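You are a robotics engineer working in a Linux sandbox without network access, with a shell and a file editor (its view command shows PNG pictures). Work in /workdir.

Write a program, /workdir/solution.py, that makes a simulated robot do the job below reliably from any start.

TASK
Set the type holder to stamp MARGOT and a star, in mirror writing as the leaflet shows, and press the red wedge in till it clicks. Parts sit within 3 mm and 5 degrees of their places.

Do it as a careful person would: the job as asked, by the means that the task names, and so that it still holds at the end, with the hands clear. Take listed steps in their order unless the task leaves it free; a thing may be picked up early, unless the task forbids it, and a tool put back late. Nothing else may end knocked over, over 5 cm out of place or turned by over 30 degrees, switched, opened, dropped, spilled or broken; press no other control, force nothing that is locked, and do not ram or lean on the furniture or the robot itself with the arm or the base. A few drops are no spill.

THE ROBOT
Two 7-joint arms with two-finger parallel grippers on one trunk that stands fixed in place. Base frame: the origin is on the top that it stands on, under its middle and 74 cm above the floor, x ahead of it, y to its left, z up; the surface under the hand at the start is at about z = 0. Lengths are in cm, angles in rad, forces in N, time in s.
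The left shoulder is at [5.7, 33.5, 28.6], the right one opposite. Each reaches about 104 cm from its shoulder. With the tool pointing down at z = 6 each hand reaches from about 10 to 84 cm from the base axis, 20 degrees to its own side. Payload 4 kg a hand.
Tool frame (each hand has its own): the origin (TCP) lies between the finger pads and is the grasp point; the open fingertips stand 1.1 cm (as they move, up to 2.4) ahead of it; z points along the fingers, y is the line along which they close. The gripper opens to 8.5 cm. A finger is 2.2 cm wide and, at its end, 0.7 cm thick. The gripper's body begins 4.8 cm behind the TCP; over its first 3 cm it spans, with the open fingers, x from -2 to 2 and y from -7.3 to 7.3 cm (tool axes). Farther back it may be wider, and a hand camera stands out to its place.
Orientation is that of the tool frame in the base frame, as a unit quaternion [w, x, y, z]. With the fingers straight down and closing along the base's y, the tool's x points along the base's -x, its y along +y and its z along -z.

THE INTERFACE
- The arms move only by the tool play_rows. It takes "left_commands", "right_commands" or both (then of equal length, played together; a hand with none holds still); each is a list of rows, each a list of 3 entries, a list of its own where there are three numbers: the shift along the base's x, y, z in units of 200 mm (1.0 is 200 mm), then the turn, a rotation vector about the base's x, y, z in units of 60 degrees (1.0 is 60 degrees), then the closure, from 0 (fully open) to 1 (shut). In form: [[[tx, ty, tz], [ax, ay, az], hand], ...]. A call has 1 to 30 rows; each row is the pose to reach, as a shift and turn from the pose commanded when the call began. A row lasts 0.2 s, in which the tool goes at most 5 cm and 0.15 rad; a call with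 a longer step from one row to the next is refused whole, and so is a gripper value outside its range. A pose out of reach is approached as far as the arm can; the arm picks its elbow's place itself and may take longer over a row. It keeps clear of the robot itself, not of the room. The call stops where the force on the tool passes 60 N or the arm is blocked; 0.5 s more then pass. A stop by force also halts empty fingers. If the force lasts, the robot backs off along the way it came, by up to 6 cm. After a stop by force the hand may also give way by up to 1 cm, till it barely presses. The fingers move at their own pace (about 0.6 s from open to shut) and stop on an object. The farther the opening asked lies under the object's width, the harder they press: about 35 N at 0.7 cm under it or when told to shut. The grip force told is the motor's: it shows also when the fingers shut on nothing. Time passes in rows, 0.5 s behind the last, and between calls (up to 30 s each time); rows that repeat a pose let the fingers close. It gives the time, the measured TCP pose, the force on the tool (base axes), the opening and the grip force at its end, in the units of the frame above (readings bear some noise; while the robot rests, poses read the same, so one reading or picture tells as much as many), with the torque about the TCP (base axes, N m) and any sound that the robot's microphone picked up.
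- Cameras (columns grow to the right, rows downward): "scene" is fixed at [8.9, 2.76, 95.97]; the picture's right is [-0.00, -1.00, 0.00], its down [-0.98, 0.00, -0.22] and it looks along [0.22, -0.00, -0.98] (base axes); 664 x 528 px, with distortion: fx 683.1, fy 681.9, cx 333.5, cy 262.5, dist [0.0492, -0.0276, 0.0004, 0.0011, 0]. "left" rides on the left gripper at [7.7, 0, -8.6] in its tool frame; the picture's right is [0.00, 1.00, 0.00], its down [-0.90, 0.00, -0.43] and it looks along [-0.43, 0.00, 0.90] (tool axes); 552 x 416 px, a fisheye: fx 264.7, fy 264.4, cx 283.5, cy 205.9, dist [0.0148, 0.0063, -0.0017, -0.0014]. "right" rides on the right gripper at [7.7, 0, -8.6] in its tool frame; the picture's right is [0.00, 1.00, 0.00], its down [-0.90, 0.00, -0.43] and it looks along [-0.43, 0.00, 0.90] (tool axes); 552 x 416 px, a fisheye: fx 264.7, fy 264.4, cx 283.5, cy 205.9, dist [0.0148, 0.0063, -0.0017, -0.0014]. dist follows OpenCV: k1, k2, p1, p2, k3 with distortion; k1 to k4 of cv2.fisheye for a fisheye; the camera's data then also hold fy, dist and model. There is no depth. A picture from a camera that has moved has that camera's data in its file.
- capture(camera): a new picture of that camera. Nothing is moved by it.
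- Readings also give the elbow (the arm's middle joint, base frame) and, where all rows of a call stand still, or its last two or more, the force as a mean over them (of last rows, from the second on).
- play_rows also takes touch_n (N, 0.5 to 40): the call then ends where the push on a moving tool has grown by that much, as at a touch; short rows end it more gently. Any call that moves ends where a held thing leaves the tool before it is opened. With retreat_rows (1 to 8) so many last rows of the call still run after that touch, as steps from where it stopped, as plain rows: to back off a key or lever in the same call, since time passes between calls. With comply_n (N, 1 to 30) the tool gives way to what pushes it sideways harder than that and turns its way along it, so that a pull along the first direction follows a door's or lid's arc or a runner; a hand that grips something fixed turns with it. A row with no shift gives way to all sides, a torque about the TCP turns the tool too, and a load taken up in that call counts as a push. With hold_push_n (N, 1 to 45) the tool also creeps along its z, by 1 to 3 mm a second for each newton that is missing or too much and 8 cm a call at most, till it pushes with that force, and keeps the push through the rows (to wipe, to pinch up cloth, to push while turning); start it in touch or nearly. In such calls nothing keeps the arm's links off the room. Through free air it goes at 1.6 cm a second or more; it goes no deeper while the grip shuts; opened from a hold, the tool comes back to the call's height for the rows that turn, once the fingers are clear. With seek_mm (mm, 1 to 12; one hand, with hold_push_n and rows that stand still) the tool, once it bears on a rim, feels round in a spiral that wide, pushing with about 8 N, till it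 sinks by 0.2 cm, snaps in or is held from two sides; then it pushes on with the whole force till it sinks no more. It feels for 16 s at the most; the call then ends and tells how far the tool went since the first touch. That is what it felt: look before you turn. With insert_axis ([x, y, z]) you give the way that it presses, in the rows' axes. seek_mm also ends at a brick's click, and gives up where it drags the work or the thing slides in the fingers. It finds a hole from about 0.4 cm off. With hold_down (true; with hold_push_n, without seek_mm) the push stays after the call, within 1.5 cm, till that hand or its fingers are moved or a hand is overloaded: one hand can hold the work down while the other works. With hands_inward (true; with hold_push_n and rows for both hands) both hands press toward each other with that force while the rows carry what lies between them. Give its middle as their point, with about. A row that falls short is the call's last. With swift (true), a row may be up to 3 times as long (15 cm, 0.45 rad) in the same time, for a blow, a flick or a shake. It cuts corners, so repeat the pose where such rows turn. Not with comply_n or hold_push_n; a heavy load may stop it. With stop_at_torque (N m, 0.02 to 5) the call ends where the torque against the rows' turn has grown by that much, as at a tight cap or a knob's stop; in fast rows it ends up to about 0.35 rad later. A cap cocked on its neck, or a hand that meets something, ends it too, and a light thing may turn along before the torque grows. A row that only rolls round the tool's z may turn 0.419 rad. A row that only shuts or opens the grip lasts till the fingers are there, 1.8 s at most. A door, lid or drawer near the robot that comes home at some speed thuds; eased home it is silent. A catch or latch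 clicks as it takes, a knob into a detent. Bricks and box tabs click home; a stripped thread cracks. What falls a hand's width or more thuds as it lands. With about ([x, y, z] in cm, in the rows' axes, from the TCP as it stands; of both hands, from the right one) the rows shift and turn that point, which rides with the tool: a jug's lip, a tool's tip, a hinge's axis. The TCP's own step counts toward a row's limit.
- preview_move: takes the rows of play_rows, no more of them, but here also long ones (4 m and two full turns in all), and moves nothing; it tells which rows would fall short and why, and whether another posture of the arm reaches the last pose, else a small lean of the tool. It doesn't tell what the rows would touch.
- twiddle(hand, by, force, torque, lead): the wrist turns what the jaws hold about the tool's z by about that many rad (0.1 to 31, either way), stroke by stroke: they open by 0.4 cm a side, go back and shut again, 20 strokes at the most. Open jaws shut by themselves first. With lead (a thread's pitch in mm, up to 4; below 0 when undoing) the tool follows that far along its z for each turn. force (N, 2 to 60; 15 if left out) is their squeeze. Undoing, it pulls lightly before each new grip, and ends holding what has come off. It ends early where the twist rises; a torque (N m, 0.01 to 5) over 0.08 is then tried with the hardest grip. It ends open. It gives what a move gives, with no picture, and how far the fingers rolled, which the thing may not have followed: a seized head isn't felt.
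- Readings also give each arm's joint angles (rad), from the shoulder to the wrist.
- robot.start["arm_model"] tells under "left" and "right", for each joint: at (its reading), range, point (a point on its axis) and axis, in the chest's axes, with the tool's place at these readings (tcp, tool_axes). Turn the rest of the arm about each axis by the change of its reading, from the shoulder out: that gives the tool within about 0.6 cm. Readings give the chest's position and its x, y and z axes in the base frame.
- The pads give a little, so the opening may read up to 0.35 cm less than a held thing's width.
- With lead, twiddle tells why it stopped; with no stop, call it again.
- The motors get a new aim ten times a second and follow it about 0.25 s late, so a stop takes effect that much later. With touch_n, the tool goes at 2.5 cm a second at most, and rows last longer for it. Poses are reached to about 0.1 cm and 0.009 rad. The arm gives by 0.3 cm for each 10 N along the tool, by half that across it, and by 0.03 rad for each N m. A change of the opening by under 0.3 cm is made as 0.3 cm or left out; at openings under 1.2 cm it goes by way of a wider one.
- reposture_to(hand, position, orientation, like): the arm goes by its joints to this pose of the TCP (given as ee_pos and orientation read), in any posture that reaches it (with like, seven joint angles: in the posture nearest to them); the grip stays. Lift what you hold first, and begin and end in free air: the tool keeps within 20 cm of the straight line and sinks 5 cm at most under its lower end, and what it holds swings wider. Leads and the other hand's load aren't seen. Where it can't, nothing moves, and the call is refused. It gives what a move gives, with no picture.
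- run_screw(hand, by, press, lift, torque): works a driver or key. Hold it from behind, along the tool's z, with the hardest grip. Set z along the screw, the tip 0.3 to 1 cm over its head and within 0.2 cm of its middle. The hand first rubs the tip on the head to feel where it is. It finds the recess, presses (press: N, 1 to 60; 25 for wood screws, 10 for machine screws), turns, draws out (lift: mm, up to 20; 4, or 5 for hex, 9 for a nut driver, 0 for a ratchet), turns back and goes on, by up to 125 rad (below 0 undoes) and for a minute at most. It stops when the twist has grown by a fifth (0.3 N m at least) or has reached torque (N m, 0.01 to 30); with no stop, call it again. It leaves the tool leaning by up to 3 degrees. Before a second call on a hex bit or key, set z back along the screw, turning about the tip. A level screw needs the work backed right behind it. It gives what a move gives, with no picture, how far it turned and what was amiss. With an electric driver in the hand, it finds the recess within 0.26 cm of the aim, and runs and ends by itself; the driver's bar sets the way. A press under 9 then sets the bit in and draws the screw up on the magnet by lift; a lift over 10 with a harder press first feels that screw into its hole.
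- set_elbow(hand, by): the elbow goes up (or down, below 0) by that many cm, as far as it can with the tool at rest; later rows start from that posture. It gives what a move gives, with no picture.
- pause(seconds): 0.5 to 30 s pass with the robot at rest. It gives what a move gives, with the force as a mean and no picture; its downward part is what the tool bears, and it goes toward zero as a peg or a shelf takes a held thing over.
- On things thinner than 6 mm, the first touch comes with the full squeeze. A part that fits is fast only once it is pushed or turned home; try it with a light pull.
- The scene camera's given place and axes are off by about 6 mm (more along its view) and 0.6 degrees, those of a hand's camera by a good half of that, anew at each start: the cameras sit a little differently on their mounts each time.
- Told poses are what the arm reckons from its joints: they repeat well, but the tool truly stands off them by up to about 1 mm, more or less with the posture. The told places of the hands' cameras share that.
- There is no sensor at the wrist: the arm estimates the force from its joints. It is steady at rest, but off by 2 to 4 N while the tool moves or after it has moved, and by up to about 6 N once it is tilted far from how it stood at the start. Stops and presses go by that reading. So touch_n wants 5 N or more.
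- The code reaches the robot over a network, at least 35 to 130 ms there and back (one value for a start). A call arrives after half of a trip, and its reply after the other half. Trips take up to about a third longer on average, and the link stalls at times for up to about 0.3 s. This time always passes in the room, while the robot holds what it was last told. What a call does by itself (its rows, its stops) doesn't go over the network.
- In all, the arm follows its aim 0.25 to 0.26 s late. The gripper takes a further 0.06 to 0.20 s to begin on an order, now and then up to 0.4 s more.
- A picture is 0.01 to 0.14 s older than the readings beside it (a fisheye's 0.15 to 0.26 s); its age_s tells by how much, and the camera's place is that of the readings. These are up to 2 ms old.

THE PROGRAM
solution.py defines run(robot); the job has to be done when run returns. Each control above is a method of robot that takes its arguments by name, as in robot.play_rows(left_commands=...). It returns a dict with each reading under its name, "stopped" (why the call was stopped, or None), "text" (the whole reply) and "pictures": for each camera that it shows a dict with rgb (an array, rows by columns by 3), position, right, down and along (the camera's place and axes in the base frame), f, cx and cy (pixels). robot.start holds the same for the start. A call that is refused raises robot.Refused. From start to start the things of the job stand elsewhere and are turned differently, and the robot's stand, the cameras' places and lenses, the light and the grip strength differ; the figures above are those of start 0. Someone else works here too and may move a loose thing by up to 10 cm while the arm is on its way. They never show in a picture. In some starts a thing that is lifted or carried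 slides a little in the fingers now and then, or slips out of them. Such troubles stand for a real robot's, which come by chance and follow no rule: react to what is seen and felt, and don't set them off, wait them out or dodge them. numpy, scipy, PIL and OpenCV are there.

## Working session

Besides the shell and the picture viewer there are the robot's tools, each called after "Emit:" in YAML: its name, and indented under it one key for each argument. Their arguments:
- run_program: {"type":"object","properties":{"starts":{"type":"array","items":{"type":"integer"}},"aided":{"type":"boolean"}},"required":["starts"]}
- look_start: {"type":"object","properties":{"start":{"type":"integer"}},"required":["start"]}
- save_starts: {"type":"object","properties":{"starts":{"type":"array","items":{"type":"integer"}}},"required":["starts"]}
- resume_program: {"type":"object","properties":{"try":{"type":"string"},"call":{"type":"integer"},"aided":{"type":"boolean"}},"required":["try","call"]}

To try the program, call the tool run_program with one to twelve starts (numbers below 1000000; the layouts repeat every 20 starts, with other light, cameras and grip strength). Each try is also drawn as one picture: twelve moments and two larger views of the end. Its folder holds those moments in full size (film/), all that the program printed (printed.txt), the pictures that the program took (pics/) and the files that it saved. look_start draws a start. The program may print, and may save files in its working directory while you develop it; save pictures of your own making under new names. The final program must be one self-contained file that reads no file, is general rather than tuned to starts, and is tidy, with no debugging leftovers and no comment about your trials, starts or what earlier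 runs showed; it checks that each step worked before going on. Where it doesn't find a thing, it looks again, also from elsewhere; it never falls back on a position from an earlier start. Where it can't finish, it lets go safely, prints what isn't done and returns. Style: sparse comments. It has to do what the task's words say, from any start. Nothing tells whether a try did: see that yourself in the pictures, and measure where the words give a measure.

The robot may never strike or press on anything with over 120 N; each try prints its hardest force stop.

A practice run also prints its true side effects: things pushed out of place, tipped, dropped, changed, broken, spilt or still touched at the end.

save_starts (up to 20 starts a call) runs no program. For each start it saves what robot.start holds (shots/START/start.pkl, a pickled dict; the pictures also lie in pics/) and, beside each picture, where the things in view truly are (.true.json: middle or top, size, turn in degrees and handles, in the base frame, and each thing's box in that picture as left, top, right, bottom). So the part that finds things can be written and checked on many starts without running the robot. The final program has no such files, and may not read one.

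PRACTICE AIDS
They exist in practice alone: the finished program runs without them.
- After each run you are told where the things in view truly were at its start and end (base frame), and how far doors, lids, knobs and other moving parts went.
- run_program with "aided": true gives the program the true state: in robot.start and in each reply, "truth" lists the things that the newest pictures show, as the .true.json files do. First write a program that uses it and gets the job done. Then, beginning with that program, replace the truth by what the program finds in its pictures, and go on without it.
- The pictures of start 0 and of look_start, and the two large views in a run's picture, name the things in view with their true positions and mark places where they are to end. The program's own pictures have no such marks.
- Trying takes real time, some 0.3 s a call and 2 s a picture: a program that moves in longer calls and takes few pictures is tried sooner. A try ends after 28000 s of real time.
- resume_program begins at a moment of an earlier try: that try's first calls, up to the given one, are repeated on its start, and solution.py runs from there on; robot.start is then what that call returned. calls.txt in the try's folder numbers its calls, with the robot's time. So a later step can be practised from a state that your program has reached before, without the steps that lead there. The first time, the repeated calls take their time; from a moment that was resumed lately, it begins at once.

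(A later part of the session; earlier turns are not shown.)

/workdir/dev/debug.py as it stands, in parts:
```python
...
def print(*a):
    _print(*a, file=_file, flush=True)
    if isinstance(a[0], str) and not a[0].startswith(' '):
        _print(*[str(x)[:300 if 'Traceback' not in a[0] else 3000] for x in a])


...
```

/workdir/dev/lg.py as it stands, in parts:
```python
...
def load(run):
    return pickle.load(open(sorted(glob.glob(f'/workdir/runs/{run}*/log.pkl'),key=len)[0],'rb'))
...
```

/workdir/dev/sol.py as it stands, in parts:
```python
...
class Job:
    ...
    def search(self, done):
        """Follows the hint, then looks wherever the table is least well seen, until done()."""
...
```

Emit:
run_program:
  starts: [300,301,302,303,304,305,306,307,308,309,310,311]
  aided: false

```text
start 300: the program ran to its end; ended at 342 s after 200 calls; force stops 0; side effects: none; picture: runs/024_start300/film.png
truly, at the start (base frame, cm): type holder middle [35.7, 6.5, 1.0], turned -92.0 degrees; blank spacer middle [47.5, 7.2, 1.1], turned 35.0 degrees; star type middle [29.0, 6.4, 1.3], turned 105.0 degrees; letter t type middle [33.4, 32.3, 1.3], turned 26.0 degrees; letter o type middle [31.9, -11.0, 1.3], turned 98.0 degrees; letter g type middle [23.1, -1.0, 1.3], turned 24.0 degrees; letter r type middle [41.6, 15.0, 1.3], turned 49.0 degrees; letter a type middle [16.0, -0.5, 1.3], turned 78.0 degrees; letter m type middle [44.6, 2.0, 1.3], turned -56.0 degrees; blank spacer middle [41.0, 6.5, 1.1], turned -163.0 degrees; locking wedge middle [28.0, -26.5, 0.7], turned -51.0 degrees; letter l type middle [43.0, -15.5, 1.3], turned -90.0 degrees; name stamp leaflet middle [60.4, 0.5, 13.3], turned -90.0 degrees; letter k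 type middle [26.0, 26.5, 1.3], turned -90.0 degrees; brown leather ring middle [43.0, 47.9, 0.5], turned -90.0 degrees; cream leather ring middle [35.5, 47.9, 0.5], turned -90.0 degrees
truly, at the end (base frame, cm): type holder middle [35.7, 6.5, 1.0], turned -92.0 degrees; blank spacer middle [35.3, -5.2, 1.9], turned 88.0 degrees; star type middle [35.7, 7.5, 2.1], turned -92.0 degrees; letter t type middle [35.7, 5.7, 2.1], turned -92.0 degrees; letter o type middle [35.6, 4.0, 2.1], turned 88.0 degrees; letter g type middle [35.5, 2.1, 2.1], turned -92.0 degrees; letter r type middle [35.5, 0.4, 2.1], turned -92.0 degrees; letter a type middle [35.5, -1.3, 2.1], turned -92.0 degrees; letter m type middle [35.4, -3.4, 2.1], turned -91.0 degrees; blank spacer middle [35.8, 9.2, 1.9], turned -92.0 degrees; locking wedge middle [35.3, -6.7, 1.9], turned 88.0 degrees; letter k type middle [26.0, 26.5, 1.3], turned -90.0 degrees; brown leather ring middle [28.0, 47.9, 0.5], turned -90.0 degrees
The row is set and the wedge has clicked.

start 301: the program ran to its end; ended at 378 s after 217 calls; force stops 0; side effects: none; picture: runs/024_start301/film.png
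truly, at the start (base frame, cm): type holder middle [32.9, -1.4, 1.0], turned 82.0 degrees; blank spacer middle [47.3, 15.2, 1.1], turned -74.0 degrees; star type middle [46.8, -24.5, 1.3], turned -160.0 degrees; letter t type middle [41.4, -3.9, 1.3], turned -78.0 degrees; letter o type middle [24.9, 7.2, 1.3], turned -33.0 degrees; letter g type middle [38.3, 25.8, 1.3], turned 21.0 degrees; letter r type middle [37.9, 32.7, 1.3], turned 160.0 degrees; letter a type middle [20.4, 8.9, 1.3], turned 27.0 degrees; letter m type middle [18.5, 18.8, 1.3], turned 30.0 degrees; blank spacer middle [39.0, -29.7, 1.1], turned 56.0 degrees; locking wedge middle [18.7, -14.6, 0.7], turned 121.0 degrees; letter l type middle [43.0, -15.5, 1.3], turned -90.0 degrees; name stamp leaflet middle [60.4, 0.5, 13.3], turned -90.0 degrees; letter k type middle [26.0, 26.5, 1.3], turned -90.0 degrees; brown leather ring middle [43.0, 47.9, 0.5], turned -90.0 degrees; cream leather ring middle [35.5, 47.9, 0.5], turned -90.0 degrees
truly, at the end (base frame, cm): type holder middle [32.9, -1.4, 1.0], turned 82.0 degrees; blank spacer middle [32.5, -4.2, 1.9], turned -98.0 degrees; star type middle [32.8, -2.5, 2.1], turned 82.0 degrees; letter t type middle [33.1, -0.7, 2.1], turned 82.0 degrees; letter o type middle [33.3, 1.0, 2.1], turned -98.0 degrees; letter g type middle [33.6, 2.9, 2.1], turned 82.0 degrees; letter r type middle [33.8, 4.6, 2.1], turned 82.0 degrees; letter a type middle [34.0, 6.3, 2.1], turned 82.0 degrees; letter m type middle [34.3, 8.4, 2.1], turned 82.0 degrees; blank spacer middle [34.5, 10.1, 1.9], turned 82.0 degrees; locking wedge middle [34.8, 11.6, 1.9], turned 82.0 degrees; letter k type middle [26.0, 26.5, 1.3], turned -90.0 degrees; brown leather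 ring middle [28.0, 47.9, 0.5], turned -90.0 degrees
M: the part has slipped
The row is set and the wedge has clicked.

start 302: the program ran to its end; ended at 309 s after 203 calls; force stops 0; side effects: none; picture: runs/024_start302/film.png
truly, at the start (base frame, cm): type holder middle [35.0, 5.8, 1.0], turned -90.0 degrees; blank spacer middle [36.4, 31.5, 1.1], turned 104.0 degrees; star type middle [23.4, -17.9, 1.3], turned 55.0 degrees; letter t type middle [26.9, -9.2, 1.3], turned -95.0 degrees; letter o type middle [29.5, 5.8, 1.3], turned -34.0 degrees; letter g type middle [26.3, 14.7, 1.3], turned -52.0 degrees; letter r type middle [42.8, 2.9, 1.3], turned -147.0 degrees; letter a type middle [20.9, -3.1, 1.3], turned -142.0 degrees; letter m type middle [42.1, 15.9, 1.3], turned -151.0 degrees; blank spacer middle [25.2, -28.8, 1.1], turned 75.0 degrees; locking wedge middle [26.3, -2.6, 0.7], turned 86.0 degrees; name stamp leaflet middle [59.4, -1.4, 13.3], turned -89.0 degrees; letter l type middle [43.0, -15.5, 1.3], turned -90.0 degrees; letter k type middle [26.0, 26.5, 1.3], turned -90.0 degrees; brown leather ring middle [43.0, 47.9, 0.5], turned -90.0 degrees; cream leather ring middle [35.5, 47.9, 0.5], turned -90.0 degrees
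truly, at the end (base frame, cm): type holder middle [35.0, 5.8, 1.0], turned -90.0 degrees; blank spacer middle [35.0, 8.5, 1.9], turned 90.0 degrees; star type middle [35.0, 6.8, 2.1], turned -90.0 degrees; letter t type middle [35.0, 5.0, 2.1], turned -90.0 degrees; letter o type middle [35.0, 3.3, 2.1], turned -90.0 degrees; letter g type middle [35.0, 1.4, 2.1], turned -90.0 degrees; letter r type middle [35.0, -0.3, 2.1], turned -90.0 degrees; letter a type middle [35.0, -2.1, 2.1], turned -90.0 degrees; letter m type middle [35.0, -4.2, 2.1], turned -90.0 degrees; blank spacer middle [35.1, -5.9, 1.9], turned 90.0 degrees; locking wedge middle [35.0, -7.4, 1.9], turned 90.0 degrees; letter k type middle [26.0, 26.5, 1.3], turned -90.0 degrees; brown leather ring middle [28.0, 47.9, 0.5], turned -90.0 degrees
The row is set and the wedge has clicked.

start 303: the program ran to its end; ended at 604 s after 328 calls; force stops 0; side effects: none; picture: runs/024_start303/film.png
truly, at the start (base frame, cm): type holder middle [29.8, -7.8, 1.0], turned 82.0 degrees; blank spacer middle [25.1, 10.1, 1.1], turned -178.0 degrees; star type middle [26.5, -31.6, 1.3], turned -61.0 degrees; letter t type middle [53.7, 12.9, 1.3], turned -35.0 degrees; letter o type middle [21.4, -21.0, 1.3], turned -167.0 degrees; letter g type middle [17.3, 8.4, 1.3], turned 146.0 degrees; letter r type middle [15.1, -15.0, 1.3], turned -68.0 degrees; letter a type middle [46.3, -43.5, 1.3], turned 40.0 degrees; letter m type middle [41.2, 23.7, 1.3], turned 168.0 degrees; blank spacer middle [23.2, -5.1, 1.1], turned -154.0 degrees; locking wedge middle [17.3, -30.6, 0.7], turned 53.0 degrees; name stamp leaflet middle [57.5, -13.2, 13.3], turned -88.0 degrees; letter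 l type middle [43.0, -25.5, 1.3], turned -90.0 degrees; letter k type middle [26.0, 16.5, 1.3], turned -90.0 degrees
truly, at the end (base frame, cm): type holder middle [29.8, -7.8, 1.0], turned 82.0 degrees; blank spacer middle [29.5, -10.5, 1.9], turned -98.0 degrees; star type middle [29.7, -8.8, 2.1], turned 82.0 degrees; letter t type middle [29.9, -7.0, 2.1], turned 82.0 degrees; letter o type middle [30.2, -5.3, 2.1], turned -98.0 degrees; letter g type middle [30.4, -3.4, 2.1], turned 82.0 degrees; letter r type middle [30.7, -1.8, 2.1], turned 82.0 degrees; letter a type middle [30.9, 0.0, 2.1], turned 82.0 degrees; letter m type middle [31.2, 2.1, 2.1], turned 82.0 degrees; blank spacer middle [31.4, 3.8, 1.9], turned -98.0 degrees; locking wedge middle [31.6, 5.3, 1.9], turned 82.0 degrees; brown leather ring middle [28.0, 37.9, 0.5], turned -90.0 degrees; brown leather ring middle [28.0, 44.7, 0.5], turned -90.0 degrees; cream leather ring middle [35.5, 37.9, 0.5], turned -90.0 degrees; black leather ring middle [35.5, 44.7, 0.5], turned -90.0 degrees
T: the part has slipped
The row is set and the wedge has clicked.

start 304: the program ran to its end; ended at 706 s after 348 calls; force stops 0; side effects: none; picture: runs/024_start304/film.png
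truly, at the start (base frame, cm): type holder middle [23.0, -16.9, 1.0], turned 97.0 degrees; blank spacer middle [34.2, -4.8, 1.1], turned -162.0 degrees; star type middle [26.7, -39.1, 1.3], turned -163.0 degrees; letter t type middle [5.0, -12.9, 1.3], turned -83.0 degrees; letter o type middle [17.4, -50.2, 1.3], turned -75.0 degrees; letter g type middle [19.0, 20.0, 1.3], turned -166.0 degrees; letter r type middle [12.0, -3.9, 1.3], turned -177.0 degrees; letter a type middle [16.9, -39.3, 1.3], turned -179.0 degrees; letter m type middle [44.1, 3.8, 1.3], turned -125.0 degrees; blank spacer middle [22.5, 2.0, 1.1], turned 8.0 degrees; locking wedge middle [4.1, -21.9, 0.7], turned 53.0 degrees; name stamp leaflet middle [48.6, -26.6, 13.3], turned -88.0 degrees; letter l type middle [33.0, -30.5, 1.3], turned -90.0 degrees; letter k type middle [16.0, 11.5, 1.3], turned -90.0 degrees; brown leather ring middle [33.0, 32.9, 0.5], turned -90.0 degrees
truly, at the end (base frame, cm): type holder middle [23.0, -16.9, 1.0], turned 97.0 degrees; blank spacer middle [21.7, -5.3, 1.9], turned -84.0 degrees; star type middle [23.1, -18.0, 2.1], turned 96.0 degrees; letter t type middle [23.0, -16.2, 2.1], turned 96.0 degrees; letter o type middle [22.7, -14.5, 2.1], turned 96.0 degrees; letter g type middle [22.5, -12.6, 2.1], turned 96.0 degrees; letter r type middle [22.3, -10.9, 2.1], turned 96.0 degrees; letter a type middle [22.1, -9.2, 2.1], turned 96.0 degrees; letter m type middle [21.9, -7.1, 2.1], turned 96.0 degrees; blank spacer middle [23.3, -19.7, 1.9], turned -83.0 degrees; locking wedge middle [21.5, -3.9, 1.9], turned -83.0 degrees; name stamp leaflet middle [48.6, -26.6, 13.3], turned -88.0 degrees; black leather ring middle [25.5, 39.7, 0.5], turned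 -90.0 degrees; letter l type middle [33.0, -30.5, 1.3], turned -90.0 degrees; cream leather ring middle [25.5, 32.9, 0.5], turned -90.0 degrees; black leather ring middle [33.0, 39.7, 0.5], turned -90.0 degrees
wedge: the part has slipped
wedge: stopped in row 4 (left hand): the held thing left the tool; the commanded pose is now the measured one
wedge: there is no free way
The row is set and the wedge has clicked.

start 305: the program ran to its end; ended at 502 s after 279 calls; force stops 0; side effects: none; picture: runs/024_start305/film.png
truly, at the start (base frame, cm): type holder middle [30.0, -4.2, 1.0], turned -90.0 degrees; blank spacer middle [38.8, -6.8, 1.1], turned -145.0 degrees; star type middle [30.8, -36.3, 1.3], turned 77.0 degrees; letter t type middle [19.2, 0.1, 1.3], turned 119.0 degrees; letter o type middle [24.0, -1.1, 1.3], turned -113.0 degrees; letter g type middle [17.7, -7.0, 1.3], turned 157.0 degrees; letter r type middle [38.8, 5.6, 1.3], turned 72.0 degrees; letter a type middle [13.2, -24.5, 1.3], turned 12.0 degrees; letter m type middle [29.7, 21.3, 1.3], turned -107.0 degrees; blank spacer middle [6.2, -14.4, 1.1], turned 140.0 degrees; locking wedge middle [35.5, -17.8, 0.7], turned 8.0 degrees; name stamp leaflet middle [55.5, -5.9, 13.3], turned -88.0 degrees; letter l type middle [38.0, -25.5, 1.3], turned -90.0 degrees; letter k type middle [21.0, 16.5, 1.3], turned -90.0 degrees; brown leather ring middle [38.0, 37.9, 0.5], turned -90.0 degrees
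truly, at the end (base frame, cm): type holder middle [30.0, -4.2, 1.0], turned -90.0 degrees; blank spacer middle [30.0, -1.5, 1.9], turned 90.0 degrees; star type middle [30.0, -3.2, 2.1], turned -90.0 degrees; letter t type middle [30.0, -5.0, 2.1], turned -90.0 degrees; letter o type middle [30.0, -6.7, 2.1], turned -90.0 degrees; letter g type middle [30.0, -8.6, 2.1], turned -90.0 degrees; letter r type middle [30.0, -10.3, 2.1], turned -90.0 degrees; letter a type middle [30.0, -12.1, 2.1], turned -90.0 degrees; letter m type middle [30.0, -14.2, 2.1], turned -90.0 degrees; blank spacer middle [30.0, -15.9, 1.9], turned 90.0 degrees; locking wedge middle [30.0, -17.4, 1.9], turned -90.0 degrees; cream leather ring middle [30.5, 37.9, 0.5], turned -90.0 degrees; brown leather ring middle [23.0, 37.9, 0.5], turned -90.0 degrees; black leather ring middle [30.5, 44.7, 0.5], turned -90.0 degrees; brown leather ring middle [23.0, 44.7, 0.5], turned -90.0 degrees; brown leather ring middle [38.0, 37.9, 0.5], turned -90.0 degrees
spacer: the jaws found 1.37 cm instead of 2.20
G: stopped in row 3 (right hand): the held thing left the tool; the commanded pose is now the measured one
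wedge: stopped in row 4 (left hand): the held thing left the tool; the commanded pose is now the measured one
The row is set and the wedge has clicked.

start 306: the program ran to its end; ended at 495 s after 263 calls; force stops 0; side effects: none; picture: runs/024_start306/film.png
truly, at the start (base frame, cm): type holder middle [19.0, -10.9, 1.0], turned 4.0 degrees; blank spacer middle [19.1, 4.2, 1.1], turned -130.0 degrees; star type middle [18.3, -33.4, 1.3], turned -5.0 degrees; letter t type middle [25.4, 6.0, 1.3], turned -8.0 degrees; letter o type middle [10.0, -4.8, 1.3], turned -53.0 degrees; letter g type middle [16.4, -0.7, 1.3], turned 74.0 degrees; letter r type middle [15.8, 11.2, 1.3], turned 107.0 degrees; letter a type middle [28.5, -19.2, 1.3], turned 52.0 degrees; letter m type middle [24.1, -2.3, 1.3], turned -93.0 degrees; blank spacer middle [9.9, -22.0, 1.1], turned -21.0 degrees; locking wedge middle [23.6, 11.4, 0.7], turned -33.0 degrees; name stamp leaflet middle [45.8, -9.5, 13.3], turned -92.0 degrees; letter l type middle [28.0, -25.5, 1.3], turned -90.0 degrees
truly, at the end (base frame, cm): type holder middle [19.0, -10.9, 1.0], turned 4.0 degrees; blank spacer middle [16.2, -11.1, 1.9], turned -176.0 degrees; star type middle [17.9, -11.0, 2.1], turned 4.0 degrees; letter t type middle [19.7, -10.8, 2.1], turned 4.0 degrees; letter o type middle [21.5, -10.8, 2.1], turned -176.0 degrees; letter g type middle [23.4, -10.6, 2.1], turned 4.0 degrees; letter r type middle [25.0, -10.5, 2.1], turned 4.0 degrees; letter a type middle [26.8, -10.4, 2.1], turned 4.0 degrees; letter m type middle [28.9, -10.2, 2.1], turned 4.0 degrees; blank spacer middle [30.6, -10.1, 1.9], turned 4.0 degrees; locking wedge middle [32.1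, -10.0, 1.9], turned 4.0 degrees; brown leather ring middle [28.0, 37.9, 0.5], turned -90.0 degrees; cream leather ring middle [20.5, 37.9, 0.5], turned -90.0 degrees; black leather ring middle [28.0, 44.7, 0.5], turned -90.0 degrees; letter l type middle [28.0, -25.5, 1.3], turned -90.0 degrees; black leather ring middle [20.5, 44.7, 0.5], turned -90.0 degrees
spacer: there is no room for the grasp
The row is set and the wedge has clicked.

start 307: the program ran to its end; ended at 363 s after 221 calls; force stops 0; side effects: none; picture: runs/024_start307/film.png
truly, at the start (base frame, cm): type holder middle [35.2, -1.8, 1.0], turned -151.0 degrees; blank spacer middle [41.1, 19.1, 1.1], turned 105.0 degrees; star type middle [34.2, -16.1, 1.3], turned -121.0 degrees; letter t type middle [22.6, 20.2, 1.3], turned -31.0 degrees; letter o type middle [16.5, 5.4, 1.3], turned 161.0 degrees; letter g type middle [35.1, 17.5, 1.3], turned -83.0 degrees; letter r type middle [28.0, 17.9, 1.3], turned -148.0 degrees; letter a type middle [23.0, -20.2, 1.3], turned 102.0 degrees; letter m type middle [47.0, 16.9, 1.3], turned 155.0 degrees; blank spacer middle [39.2, -24.9, 1.1], turned -58.0 degrees; locking wedge middle [36.4, -31.6, 0.7], turned 138.0 degrees; letter l type middle [43.0, -15.5, 1.3], turned -90.0 degrees; name stamp leaflet middle [61.2, -1.0, 13.3], turned -91.0 degrees; letter k type middle [26.0, 26.5, 1.3], turned -90.0 degrees
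truly, at the end (base frame, cm): type holder middle [35.2, -1.8, 1.0], turned -151.0 degrees; blank spacer middle [37.6, -0.5, 1.9], turned 29.0 degrees; star type middle [36.1, -1.3, 2.1], turned -151.0 degrees; letter t type middle [34.5, -2.2, 2.1], turned -151.0 degrees; letter o type middle [33.0, -3.1, 2.1], turned -151.0 degrees; letter g type middle [31.3, -4.0, 2.1], turned -151.0 degrees; letter r type middle [29.9, -4.8, 2.1], turned -151.0 degrees; letter a type middle [28.4, -5.7, 2.1], turned -151.0 degrees; letter m type middle [26.5, -6.7, 2.1], turned -151.0 degrees; blank spacer middle [25.0, -7.5, 1.9], turned 29.0 degrees; locking wedge middle [23.7, -8.3, 1.9], turned -151.0 degrees; letter k type middle [26.0, 26.5, 1.3], turned -90.0 degrees; brown leather ring middle [28.0, 47.9, 0.5], turned -90.0 degrees
The row is set and the wedge has clicked.

start 308: the program ran to its end; ended at 471 s after 235 calls; force stops 0; side effects: none; picture: runs/024_start308/film.png
truly, at the start (base frame, cm): type holder middle [27.5, 4.7, 1.0], turned -106.0 degrees; blank spacer middle [13.3, 2.6, 1.1], turned 60.0 degrees; star type middle [10.8, -5.1, 1.3], turned -71.0 degrees; letter t type middle [16.8, -12.6, 1.3], turned 24.0 degrees; letter o type middle [26.6, -13.1, 1.3], turned -176.0 degrees; letter g type middle [33.1, 28.8, 1.3], turned 84.0 degrees; letter r type middle [38.0, -3.4, 1.3], turned 27.0 degrees; letter a type middle [23.4, -27.4, 1.3], turned 126.0 degrees; letter m type middle [37.8, 18.6, 1.3], turned 80.0 degrees; blank spacer middle [22.9, -35.1, 1.1], turned 91.0 degrees; locking wedge middle [10.3, -23.9, 0.7], turned -123.0 degrees; name stamp leaflet middle [51.1, -6.7, 13.3], turned -89.0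 degrees; letter l type middle [33.0, -20.5, 1.3], turned -90.0 degrees; letter k type middle [16.0, 21.5, 1.3], turned -90.0 degrees
truly, at the end (base frame, cm): type holder middle [27.5, 4.7, 1.0], turned -106.0 degrees; blank spacer middle [28.2, 7.4, 1.9], turned 74.0 degrees; star type middle [27.8, 5.7, 2.1], turned -106.0 degrees; letter t type middle [27.3, 4.0, 2.1], turned -106.0 degrees; letter o type middle [26.8, 2.3, 2.1], turned -106.0 degrees; letter g type middle [26.3, 0.4, 2.1], turned -106.0 degrees; letter r type middle [25.8, -1.2, 2.1], turned -106.0 degrees; letter a type middle [25.4, -2.8, 2.1], turned -106.0 degrees; letter m type middle [24.8, -4.9, 2.1], turned -106.0 degrees; blank spacer middle [24.4, -6.6, 1.9], turned 74.0 degrees; locking wedge middle [24.0, -8.0, 1.9], turned -106.0 degrees; cream leather ring middle [25.5, 42.9, 0.5], turned -90.0 degrees; brown leather ring middle [33.0, 42.9, 0.5], turned -90.0 degrees; brown leather ring middle [18.0, 42.9, 0.5], turned -90.0 degrees
spacer: the spacer is out of reach
The row is set and the wedge has clicked.

start 309: the program ran to its end; ended at 575 s after 302 calls; force stops 0; side effects: none; picture: runs/024_start309/film.png
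truly, at the start (base frame, cm): type holder middle [45.3, -35.1, 1.0], turned 17.0 degrees; blank spacer middle [26.2, 7.1, 1.1], turned -112.0 degrees; star type middle [23.5, -3.3, 1.3], turned 111.0 degrees; letter t type middle [25.5, -8.2, 1.3], turned 6.0 degrees; letter o type middle [38.5, -14.4, 1.3], turned 140.0 degrees; letter g type middle [34.4, -6.1, 1.3], turned 0.0 degrees; letter r type middle [24.4, 17.1, 1.3], turned 82.0 degrees; letter a type middle [30.4, -1.1, 1.3], turned -83.0 degrees; letter m type middle [37.0, 1.5, 1.3], turned -24.0 degrees; blank spacer middle [41.5, -5.5, 1.1], turned 94.0 degrees; locking wedge middle [42.2, 10.0, 0.7], turned 146.0 degrees; name stamp leaflet middle [56.5, -1.7, 13.3], turned -87.0 degrees; letter l type middle [43.0, -20.5, 1.3], turned -90.0 degrees; letter k type middle [26.0, 21.5, 1.3], turned -90.0 degrees; brown leather ring middle [43.0, 42.9, 0.5], turned -90.0 degrees; cream leather ring middle [35.5, 42.9, 0.5], turned -90.0 degrees
truly, at the end (base frame, cm): type holder middle [45.2, -35.1, 1.0], turned 18.0 degrees; blank spacer middle [56.3, -31.5, 1.9], turned -162.0 degrees; star type middle [44.2, -35.4, 2.1], turned 18.0 degrees; letter t type middle [45.9, -34.8, 2.1], turned 18.0 degrees; letter o type middle [47.6, -34.3, 2.1], turned 18.0 degrees; letter g type middle [49.4, -33.7, 2.1], turned 18.0 degrees; letter r type middle [51.0, -33.2, 2.1], turned 18.0 degrees; letter a type middle [52.7, -32.7, 2.1], turned 18.0 degrees; letter m type middle [54.7, -32.0, 2.1], turned 18.0 degrees; blank spacer middle [42.6, -35.9, 1.9], turned 18.0 degrees; locking wedge middle [57.8, -31.1, 1.9], turned 18.0 degrees; brown leather ring middle [28.0, 42.9, 0.5], turned -90.0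 degrees; cream leather ring middle [35.5, 42.9, 0.5], turned -90.0 degrees
T: the part has slipped
wedge: the part has slipped
The row is set and the wedge has clicked.

start 310: the program ran to its end; ended at 405 s after 231 calls; force stops 0; side effects: none; picture: runs/024_start310/film.png
truly, at the start (base frame, cm): type holder middle [34.2, -6.6, 1.0], turned -113.0 degrees; blank spacer middle [49.7, 6.3, 1.1], turned 113.0 degrees; star type middle [42.3, -44.1, 1.3], turned 113.0 degrees; letter t type middle [20.0, -26.2, 1.3], turned -12.0 degrees; letter o type middle [37.1, -41.0, 1.3], turned -36.0 degrees; letter g type middle [13.8, -7.6, 1.3], turned 34.0 degrees; letter r type middle [34.6, -29.0, 1.3], turned 180.0 degrees; letter a type middle [45.6, -13.2, 1.3], turned 156.0 degrees; letter m type middle [21.4, 7.6, 1.3], turned -69.0 degrees; blank spacer middle [46.9, 1.5, 1.1], turned 136.0 degrees; locking wedge middle [21.9, 1.8, 0.7], turned 122.0 degrees; name stamp leaflet middle [60.1, -18.0, 13.3], turned -91.0 degrees; letter l type middle [43.0, -30.5, 1.3], turned -90.0 degrees; letter k type middle [26.0, 11.5, 1.3], turned -90.0 degrees
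truly, at the end (base frame, cm): type holder middle [34.2, -6.6, 1.0], turned -113.0 degrees; blank spacer middle [29.7, -17.4, 1.9], turned 67.0 degrees; star type middle [34.6, -5.6, 2.1], turned -113.0 degrees; letter t type middle [33.9, -7.3, 2.1], turned -113.0 degrees; letter o type middle [33.2, -9.0, 2.1], turned 67.0 degrees; letter g type middle [32.5, -10.7, 2.1], turned -113.0 degrees; letter r type middle [31.8, -12.2, 2.1], turned -113.0 degrees; letter a type middle [31.1, -13.8, 2.1], turned -113.0 degrees; letter m type middle [30.3, -15.8, 2.1], turned -113.0 degrees; blank spacer middle [35.2, -4.1, 1.9], turned 67.0 degrees; locking wedge middle [29.1, -18.8, 1.9], turned -113.0 degrees; brown leather ring middle [28.0, 39.7, 0.5], turned -90.0 degrees; brown leather ring middle [28.0, 32.9, 0.5], turned -90.0 degrees; black leather ring middle [35.5, 39.7, 0.5], turned -90.0 degrees; cream leather ring middle [35.5, 32.9, 0.5], turned -90.0 degrees; cream leather ring middle [28.0, 46.5, 0.5], turned -90.0 degrees
T: the jaws found 1.36 cm instead of 2.20
The row is set and the wedge has clicked.

start 311: the program ran to its end; ended at 553 s after 287 calls; force stops 0; side effects: none; picture: runs/024_start311/film.png
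truly, at the start (base frame, cm): type holder middle [21.5, 3.3, 1.0], turned 135.0 degrees; blank spacer middle [31.0, 24.7, 1.1], turned -113.0 degrees; star type middle [24.0, -25.5, 1.3], turned 104.0 degrees; letter t type middle [24.6, 20.5, 1.3], turned 90.0 degrees; letter o type middle [34.0, -23.9, 1.3], turned -152.0 degrees; letter g type middle [4.2, 7.2, 1.3], turned 150.0 degrees; letter r type middle [23.7, 32.0, 1.3], turned -117.0 degrees; letter a type middle [38.5, -11.3, 1.3], turned 102.0 degrees; letter m type middle [36.8, 20.9, 1.3], turned 177.0 degrees; blank spacer middle [15.3, -22.8, 1.1], turned 119.0 degrees; locking wedge middle [40.6, 10.3, 0.7], turned 150.0 degrees; name stamp leaflet middle [55.8, 2.1, 13.3], turned -89.0 degrees; letter l type middle [38.0, -15.5, 1.3], turned -90.0 degrees; letter k type middle [21.0, 26.5, 1.3], turned -90.0 degrees; brown leather ring middle [38.0, 47.9, 0.5], turned -90.0 degrees; cream leather ring middle [30.5, 47.9, 0.5], turned -90.0 degrees
truly, at the end (base frame, cm): type holder middle [21.5, 3.3, 1.0], turned 135.0 degrees; blank spacer middle [23.4, 1.4, 1.9], turned 135.0 degrees; star type middle [22.2, 2.6, 2.1], turned 135.0 degrees; letter t type middle [20.9, 3.9, 2.1], turned 135.0 degrees; letter o type middle [19.7, 5.1, 2.1], turned -45.0 degrees; letter g type middle [18.4, 6.5, 2.1], turned 135.0 degrees; letter r type middle [17.2, 7.7, 2.1], turned 135.0 degrees; letter a type middle [16.0, 8.9, 2.1], turned 135.0 degrees; letter m type middle [14.5, 10.4, 2.1], turned 135.0 degrees; blank spacer middle [13.2, 11.6, 1.9], turned 135.0 degrees; locking wedge middle [12.2, 12.7, 1.9], turned -46.0 degrees; letter k type middle [21.0, 26.5, 1.3], turned -90.0 degrees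; cream leather ring middle [30.5, 47.9, 0.5], turned -90.0 degrees; brown leather ring middle [23.0, 47.9, 0.5], turned -90.0 degrees
The row is set and the wedge has clicked.
```

View /workdir/runs/024_start304/film.png

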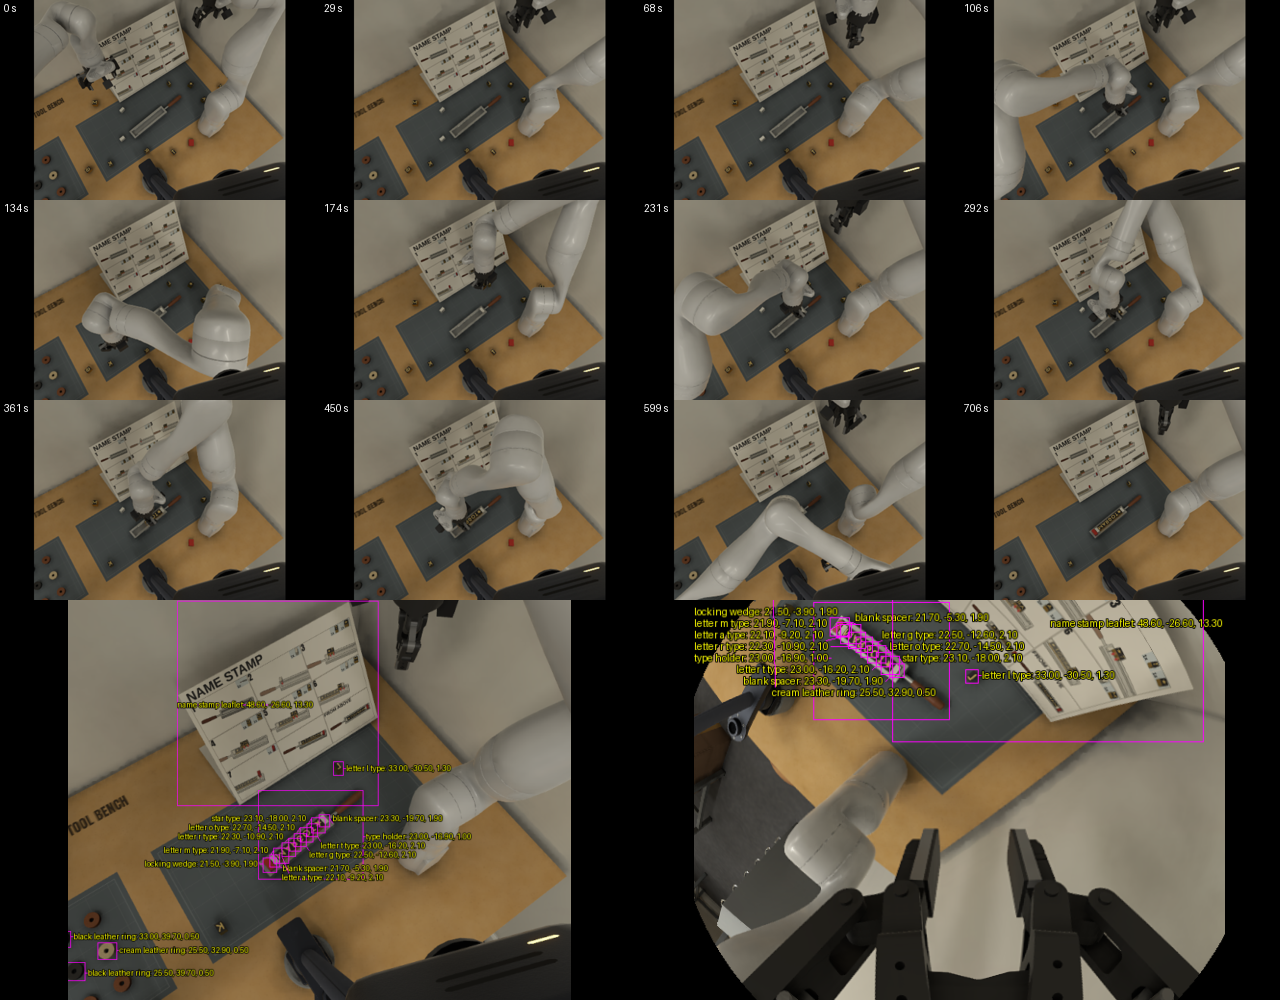

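```bash
cd /workdir; cp solution.py /tmp/solution_024.py; ls runs/024_start300 runs/024_start300/film; ls runs/024_start300/pics | tail -4; ls shots | head -3; python3 - <<'E'
import json,glob
f=sorted(glob.glob('/workdir/shots/0/pics/*scene*true.json')+glob.glob('/workdir/shots/0/*scene*true.json'))
print(f)
d=json.load(open(f[0]))
for t in (d if isinstance(d,list) else d.get('things',d)):
    if any(k in t['name'] for k in ('letter o','spacer','wedge','letter t','leaflet')): print(t)
E
```

```text
runs/024_start300:
calls.txt
film
film.png
pics
printed.txt
solution.py

runs/024_start300/film:
00_0s.png
01_23s.png
02_51s.png
03_73s.png
04_91s.png
05_111s.png
06_140s.png
07_170s.png
08_203s.png
09_241s.png
10_303s.png
11_342s.png
222_left.json
222_left.png
231_left.json
231_left.png
0
1
10
['/workdir/shots/0/pics/000_scene.true.json']
{'name': 'blank spacer', 'centre': [47.5, 7.2, 1.1], 'size': [1.2, 2.2, 2.2], 'yaw': 35.0, 'tilt': 0, 'foot_top_z': [0.0, 2.3], 'box': [290, 142, 308, 162]}
{'name': 'letter t type', 'centre': [33.4, 32.3, 1.3], 'size': [1.4, 2.2, 2.5], 'yaw': 26.0, 'tilt': 0, 'foot_top_z': [0.0, 2.5], 'box': [112, 236, 134, 254]}
{'name': 'letter o type', 'centre': [31.9, -11.0, 1.3], 'size': [2.0, 2.2, 2.5], 'yaw': 98.0, 'tilt': 0, 'foot_top_z': [0.0, 2.5], 'box': [416, 243, 435, 263]}
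{'name': 'blank spacer', 'centre': [41.0, 6.5, 1.1], 'size': [1.2, 2.2, 2.2], 'yaw': -163.0, 'tilt': 0, 'foot_top_z': [0.0, 2.3], 'box': [295, 186, 312, 202]}
{'name': 'locking wedge', 'centre': [28.1, -26.5, 0.7], 'size': [1.4, 2.8, 2.2], 'yaw': -51.0, 'tilt': 90, 'foot_top_z': [0.0, 1.4], 'box': [521, 267, 547, 293]}
{'name': 'name stamp leaflet', 'centre': [60.4, 0.5, 13.3], 'size': [42.0, 19.3, 26.5], 'yaw': -90.0, 'tilt': 0, 'foot_top_z': [0.0, 26.5], 'box': [180, -4, 511, 134]}
```

```bash
cd /workdir; ls runs/024_start302/pics/*.png | tail -2; ls -t dev/*.png /tmp/*leaf* 2>/dev/null | head -20; find runs -path '*pics*' -name '*.png' | grep -E '^runs/00[1-3]' | head -30
```

```text
runs/024_start302/pics/228_left.png
runs/024_start302/pics/238_left.png
dev/a.png
dev/b.png
dev/m18.png
dev/m12.png
dev/m6.png
dev/m0.png
runs/003_start0/pics/005_right.png
runs/003_start0/pics/012_right.png
runs/003_start0/pics/034_right.png
runs/003_start0/pics/000_scene.png
runs/003_start0/pics/018_right.png
runs/003_start0/pics/000_left.png
runs/003_start0/pics/038_right.png
runs/003_start0/pics/023_right.png
runs/003_start0/pics/029_right.png
runs/003_start0/pics/021_right.png
runs/003_start0/pics/016_right.png
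runs/003_start0/pics/036_right.png
runs/003_start0/pics/000_right.png
runs/003_start0/pics/031_right.png
runs/003_start0/pics/009_right.png
runs/003_start0/pics/014_right.png
runs/003_start0/pics/007_right.png
runs/003_start0/pics/027_right.png
runs/002_start1/pics/000_scene.png
runs/002_start1/pics/000_left.png
runs/002_start1/pics/000_right.png
```

```bash
cd /workdir; python3 - <<'E'
import cv2,json,glob,numpy as np
best=[]
for j in glob.glob('runs/024_start30[0-9]/pics/*.json'):
    d=json.load(open(j))
    if 'scene' in j: continue
    p=np.array(d['position']); al=np.array(d['along'])
    best.append((j,p))
import re
lead={'300':(60.4,.5),'301':(60.4,.5),'302':(59.4,-1.4),'303':(57.5,-13.2),'304':(48.6,-26.6),'305':(55.5,-5.9),'306':(45.8,-9.5),'307':(61.2,-1),'308':(51.1,-6.7),'309':(56.5,-1.7)}
def pix(d,P):
    R=np.stack([d[k] for k in ('right','down','along')],1); l=(P-np.array(d['position']))@R
    r=np.hypot(l[...,0],l[...,1])+1e-9; a=np.arctan2(r,l[...,2]); k=d['dist']; s=a*a
    sc=a*(1+s*(k[0]+s*(k[1]+s*(k[2]+s*k[3]))))/r
    return np.float32(l[...,:2]*sc[...,None]*[d['f'],d['fy']]+[d['cx'],d['cy']]),a
sc=[]
for j,p in best:
    s=re.search(r'start(\d+)',j).group(1); c=np.array([lead[s][0]-7,lead[s][1]-13,4.0]); d=json.load(open(j))
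    px,a=pix(d,c)
    if a<0.65 and px[1]<300: sc.append((np.linalg.norm(c-p),j,px))
sc.sort(key=lambda t:t[0]); print([(round(a),b) for a,b,_ in sc[:4]])
ims=[]
for _,j,px in sc[:2]:
    im=cv2.imread(j.replace('.json','.png')); x,y=px.astype(int)
    im=cv2.copyMakeBorder(im,100,100,100,100,0)[y:y+200,x:x+200]; ims.append(cv2.resize(im,(600,600),interpolation=cv2.INTER_CUBIC))
j='runs/024_start302/pics/238_left.json'; d=json.load(open(j))
y,x=np.meshgrid(np.linspace(14,-12,1200),np.linspace(39,31,370)); P=np.stack([x,y,0*x+3.2],-1)
row=cv2.remap(cv2.imread(j.replace('.json','.png')),pix(d,P)[0],None,cv2.INTER_CUBIC)
cv2.imwrite('dev/a.png',np.vstack([np.hstack(ims),row]))
E
```

```text
[(15, 'runs/024_start304/pics/077_right.json'), (18, 'runs/024_start306/pics/177_right.json'), (19, 'runs/024_start309/pics/081_right.json'), (19, 'runs/024_start304/pics/075_right.json')]
```

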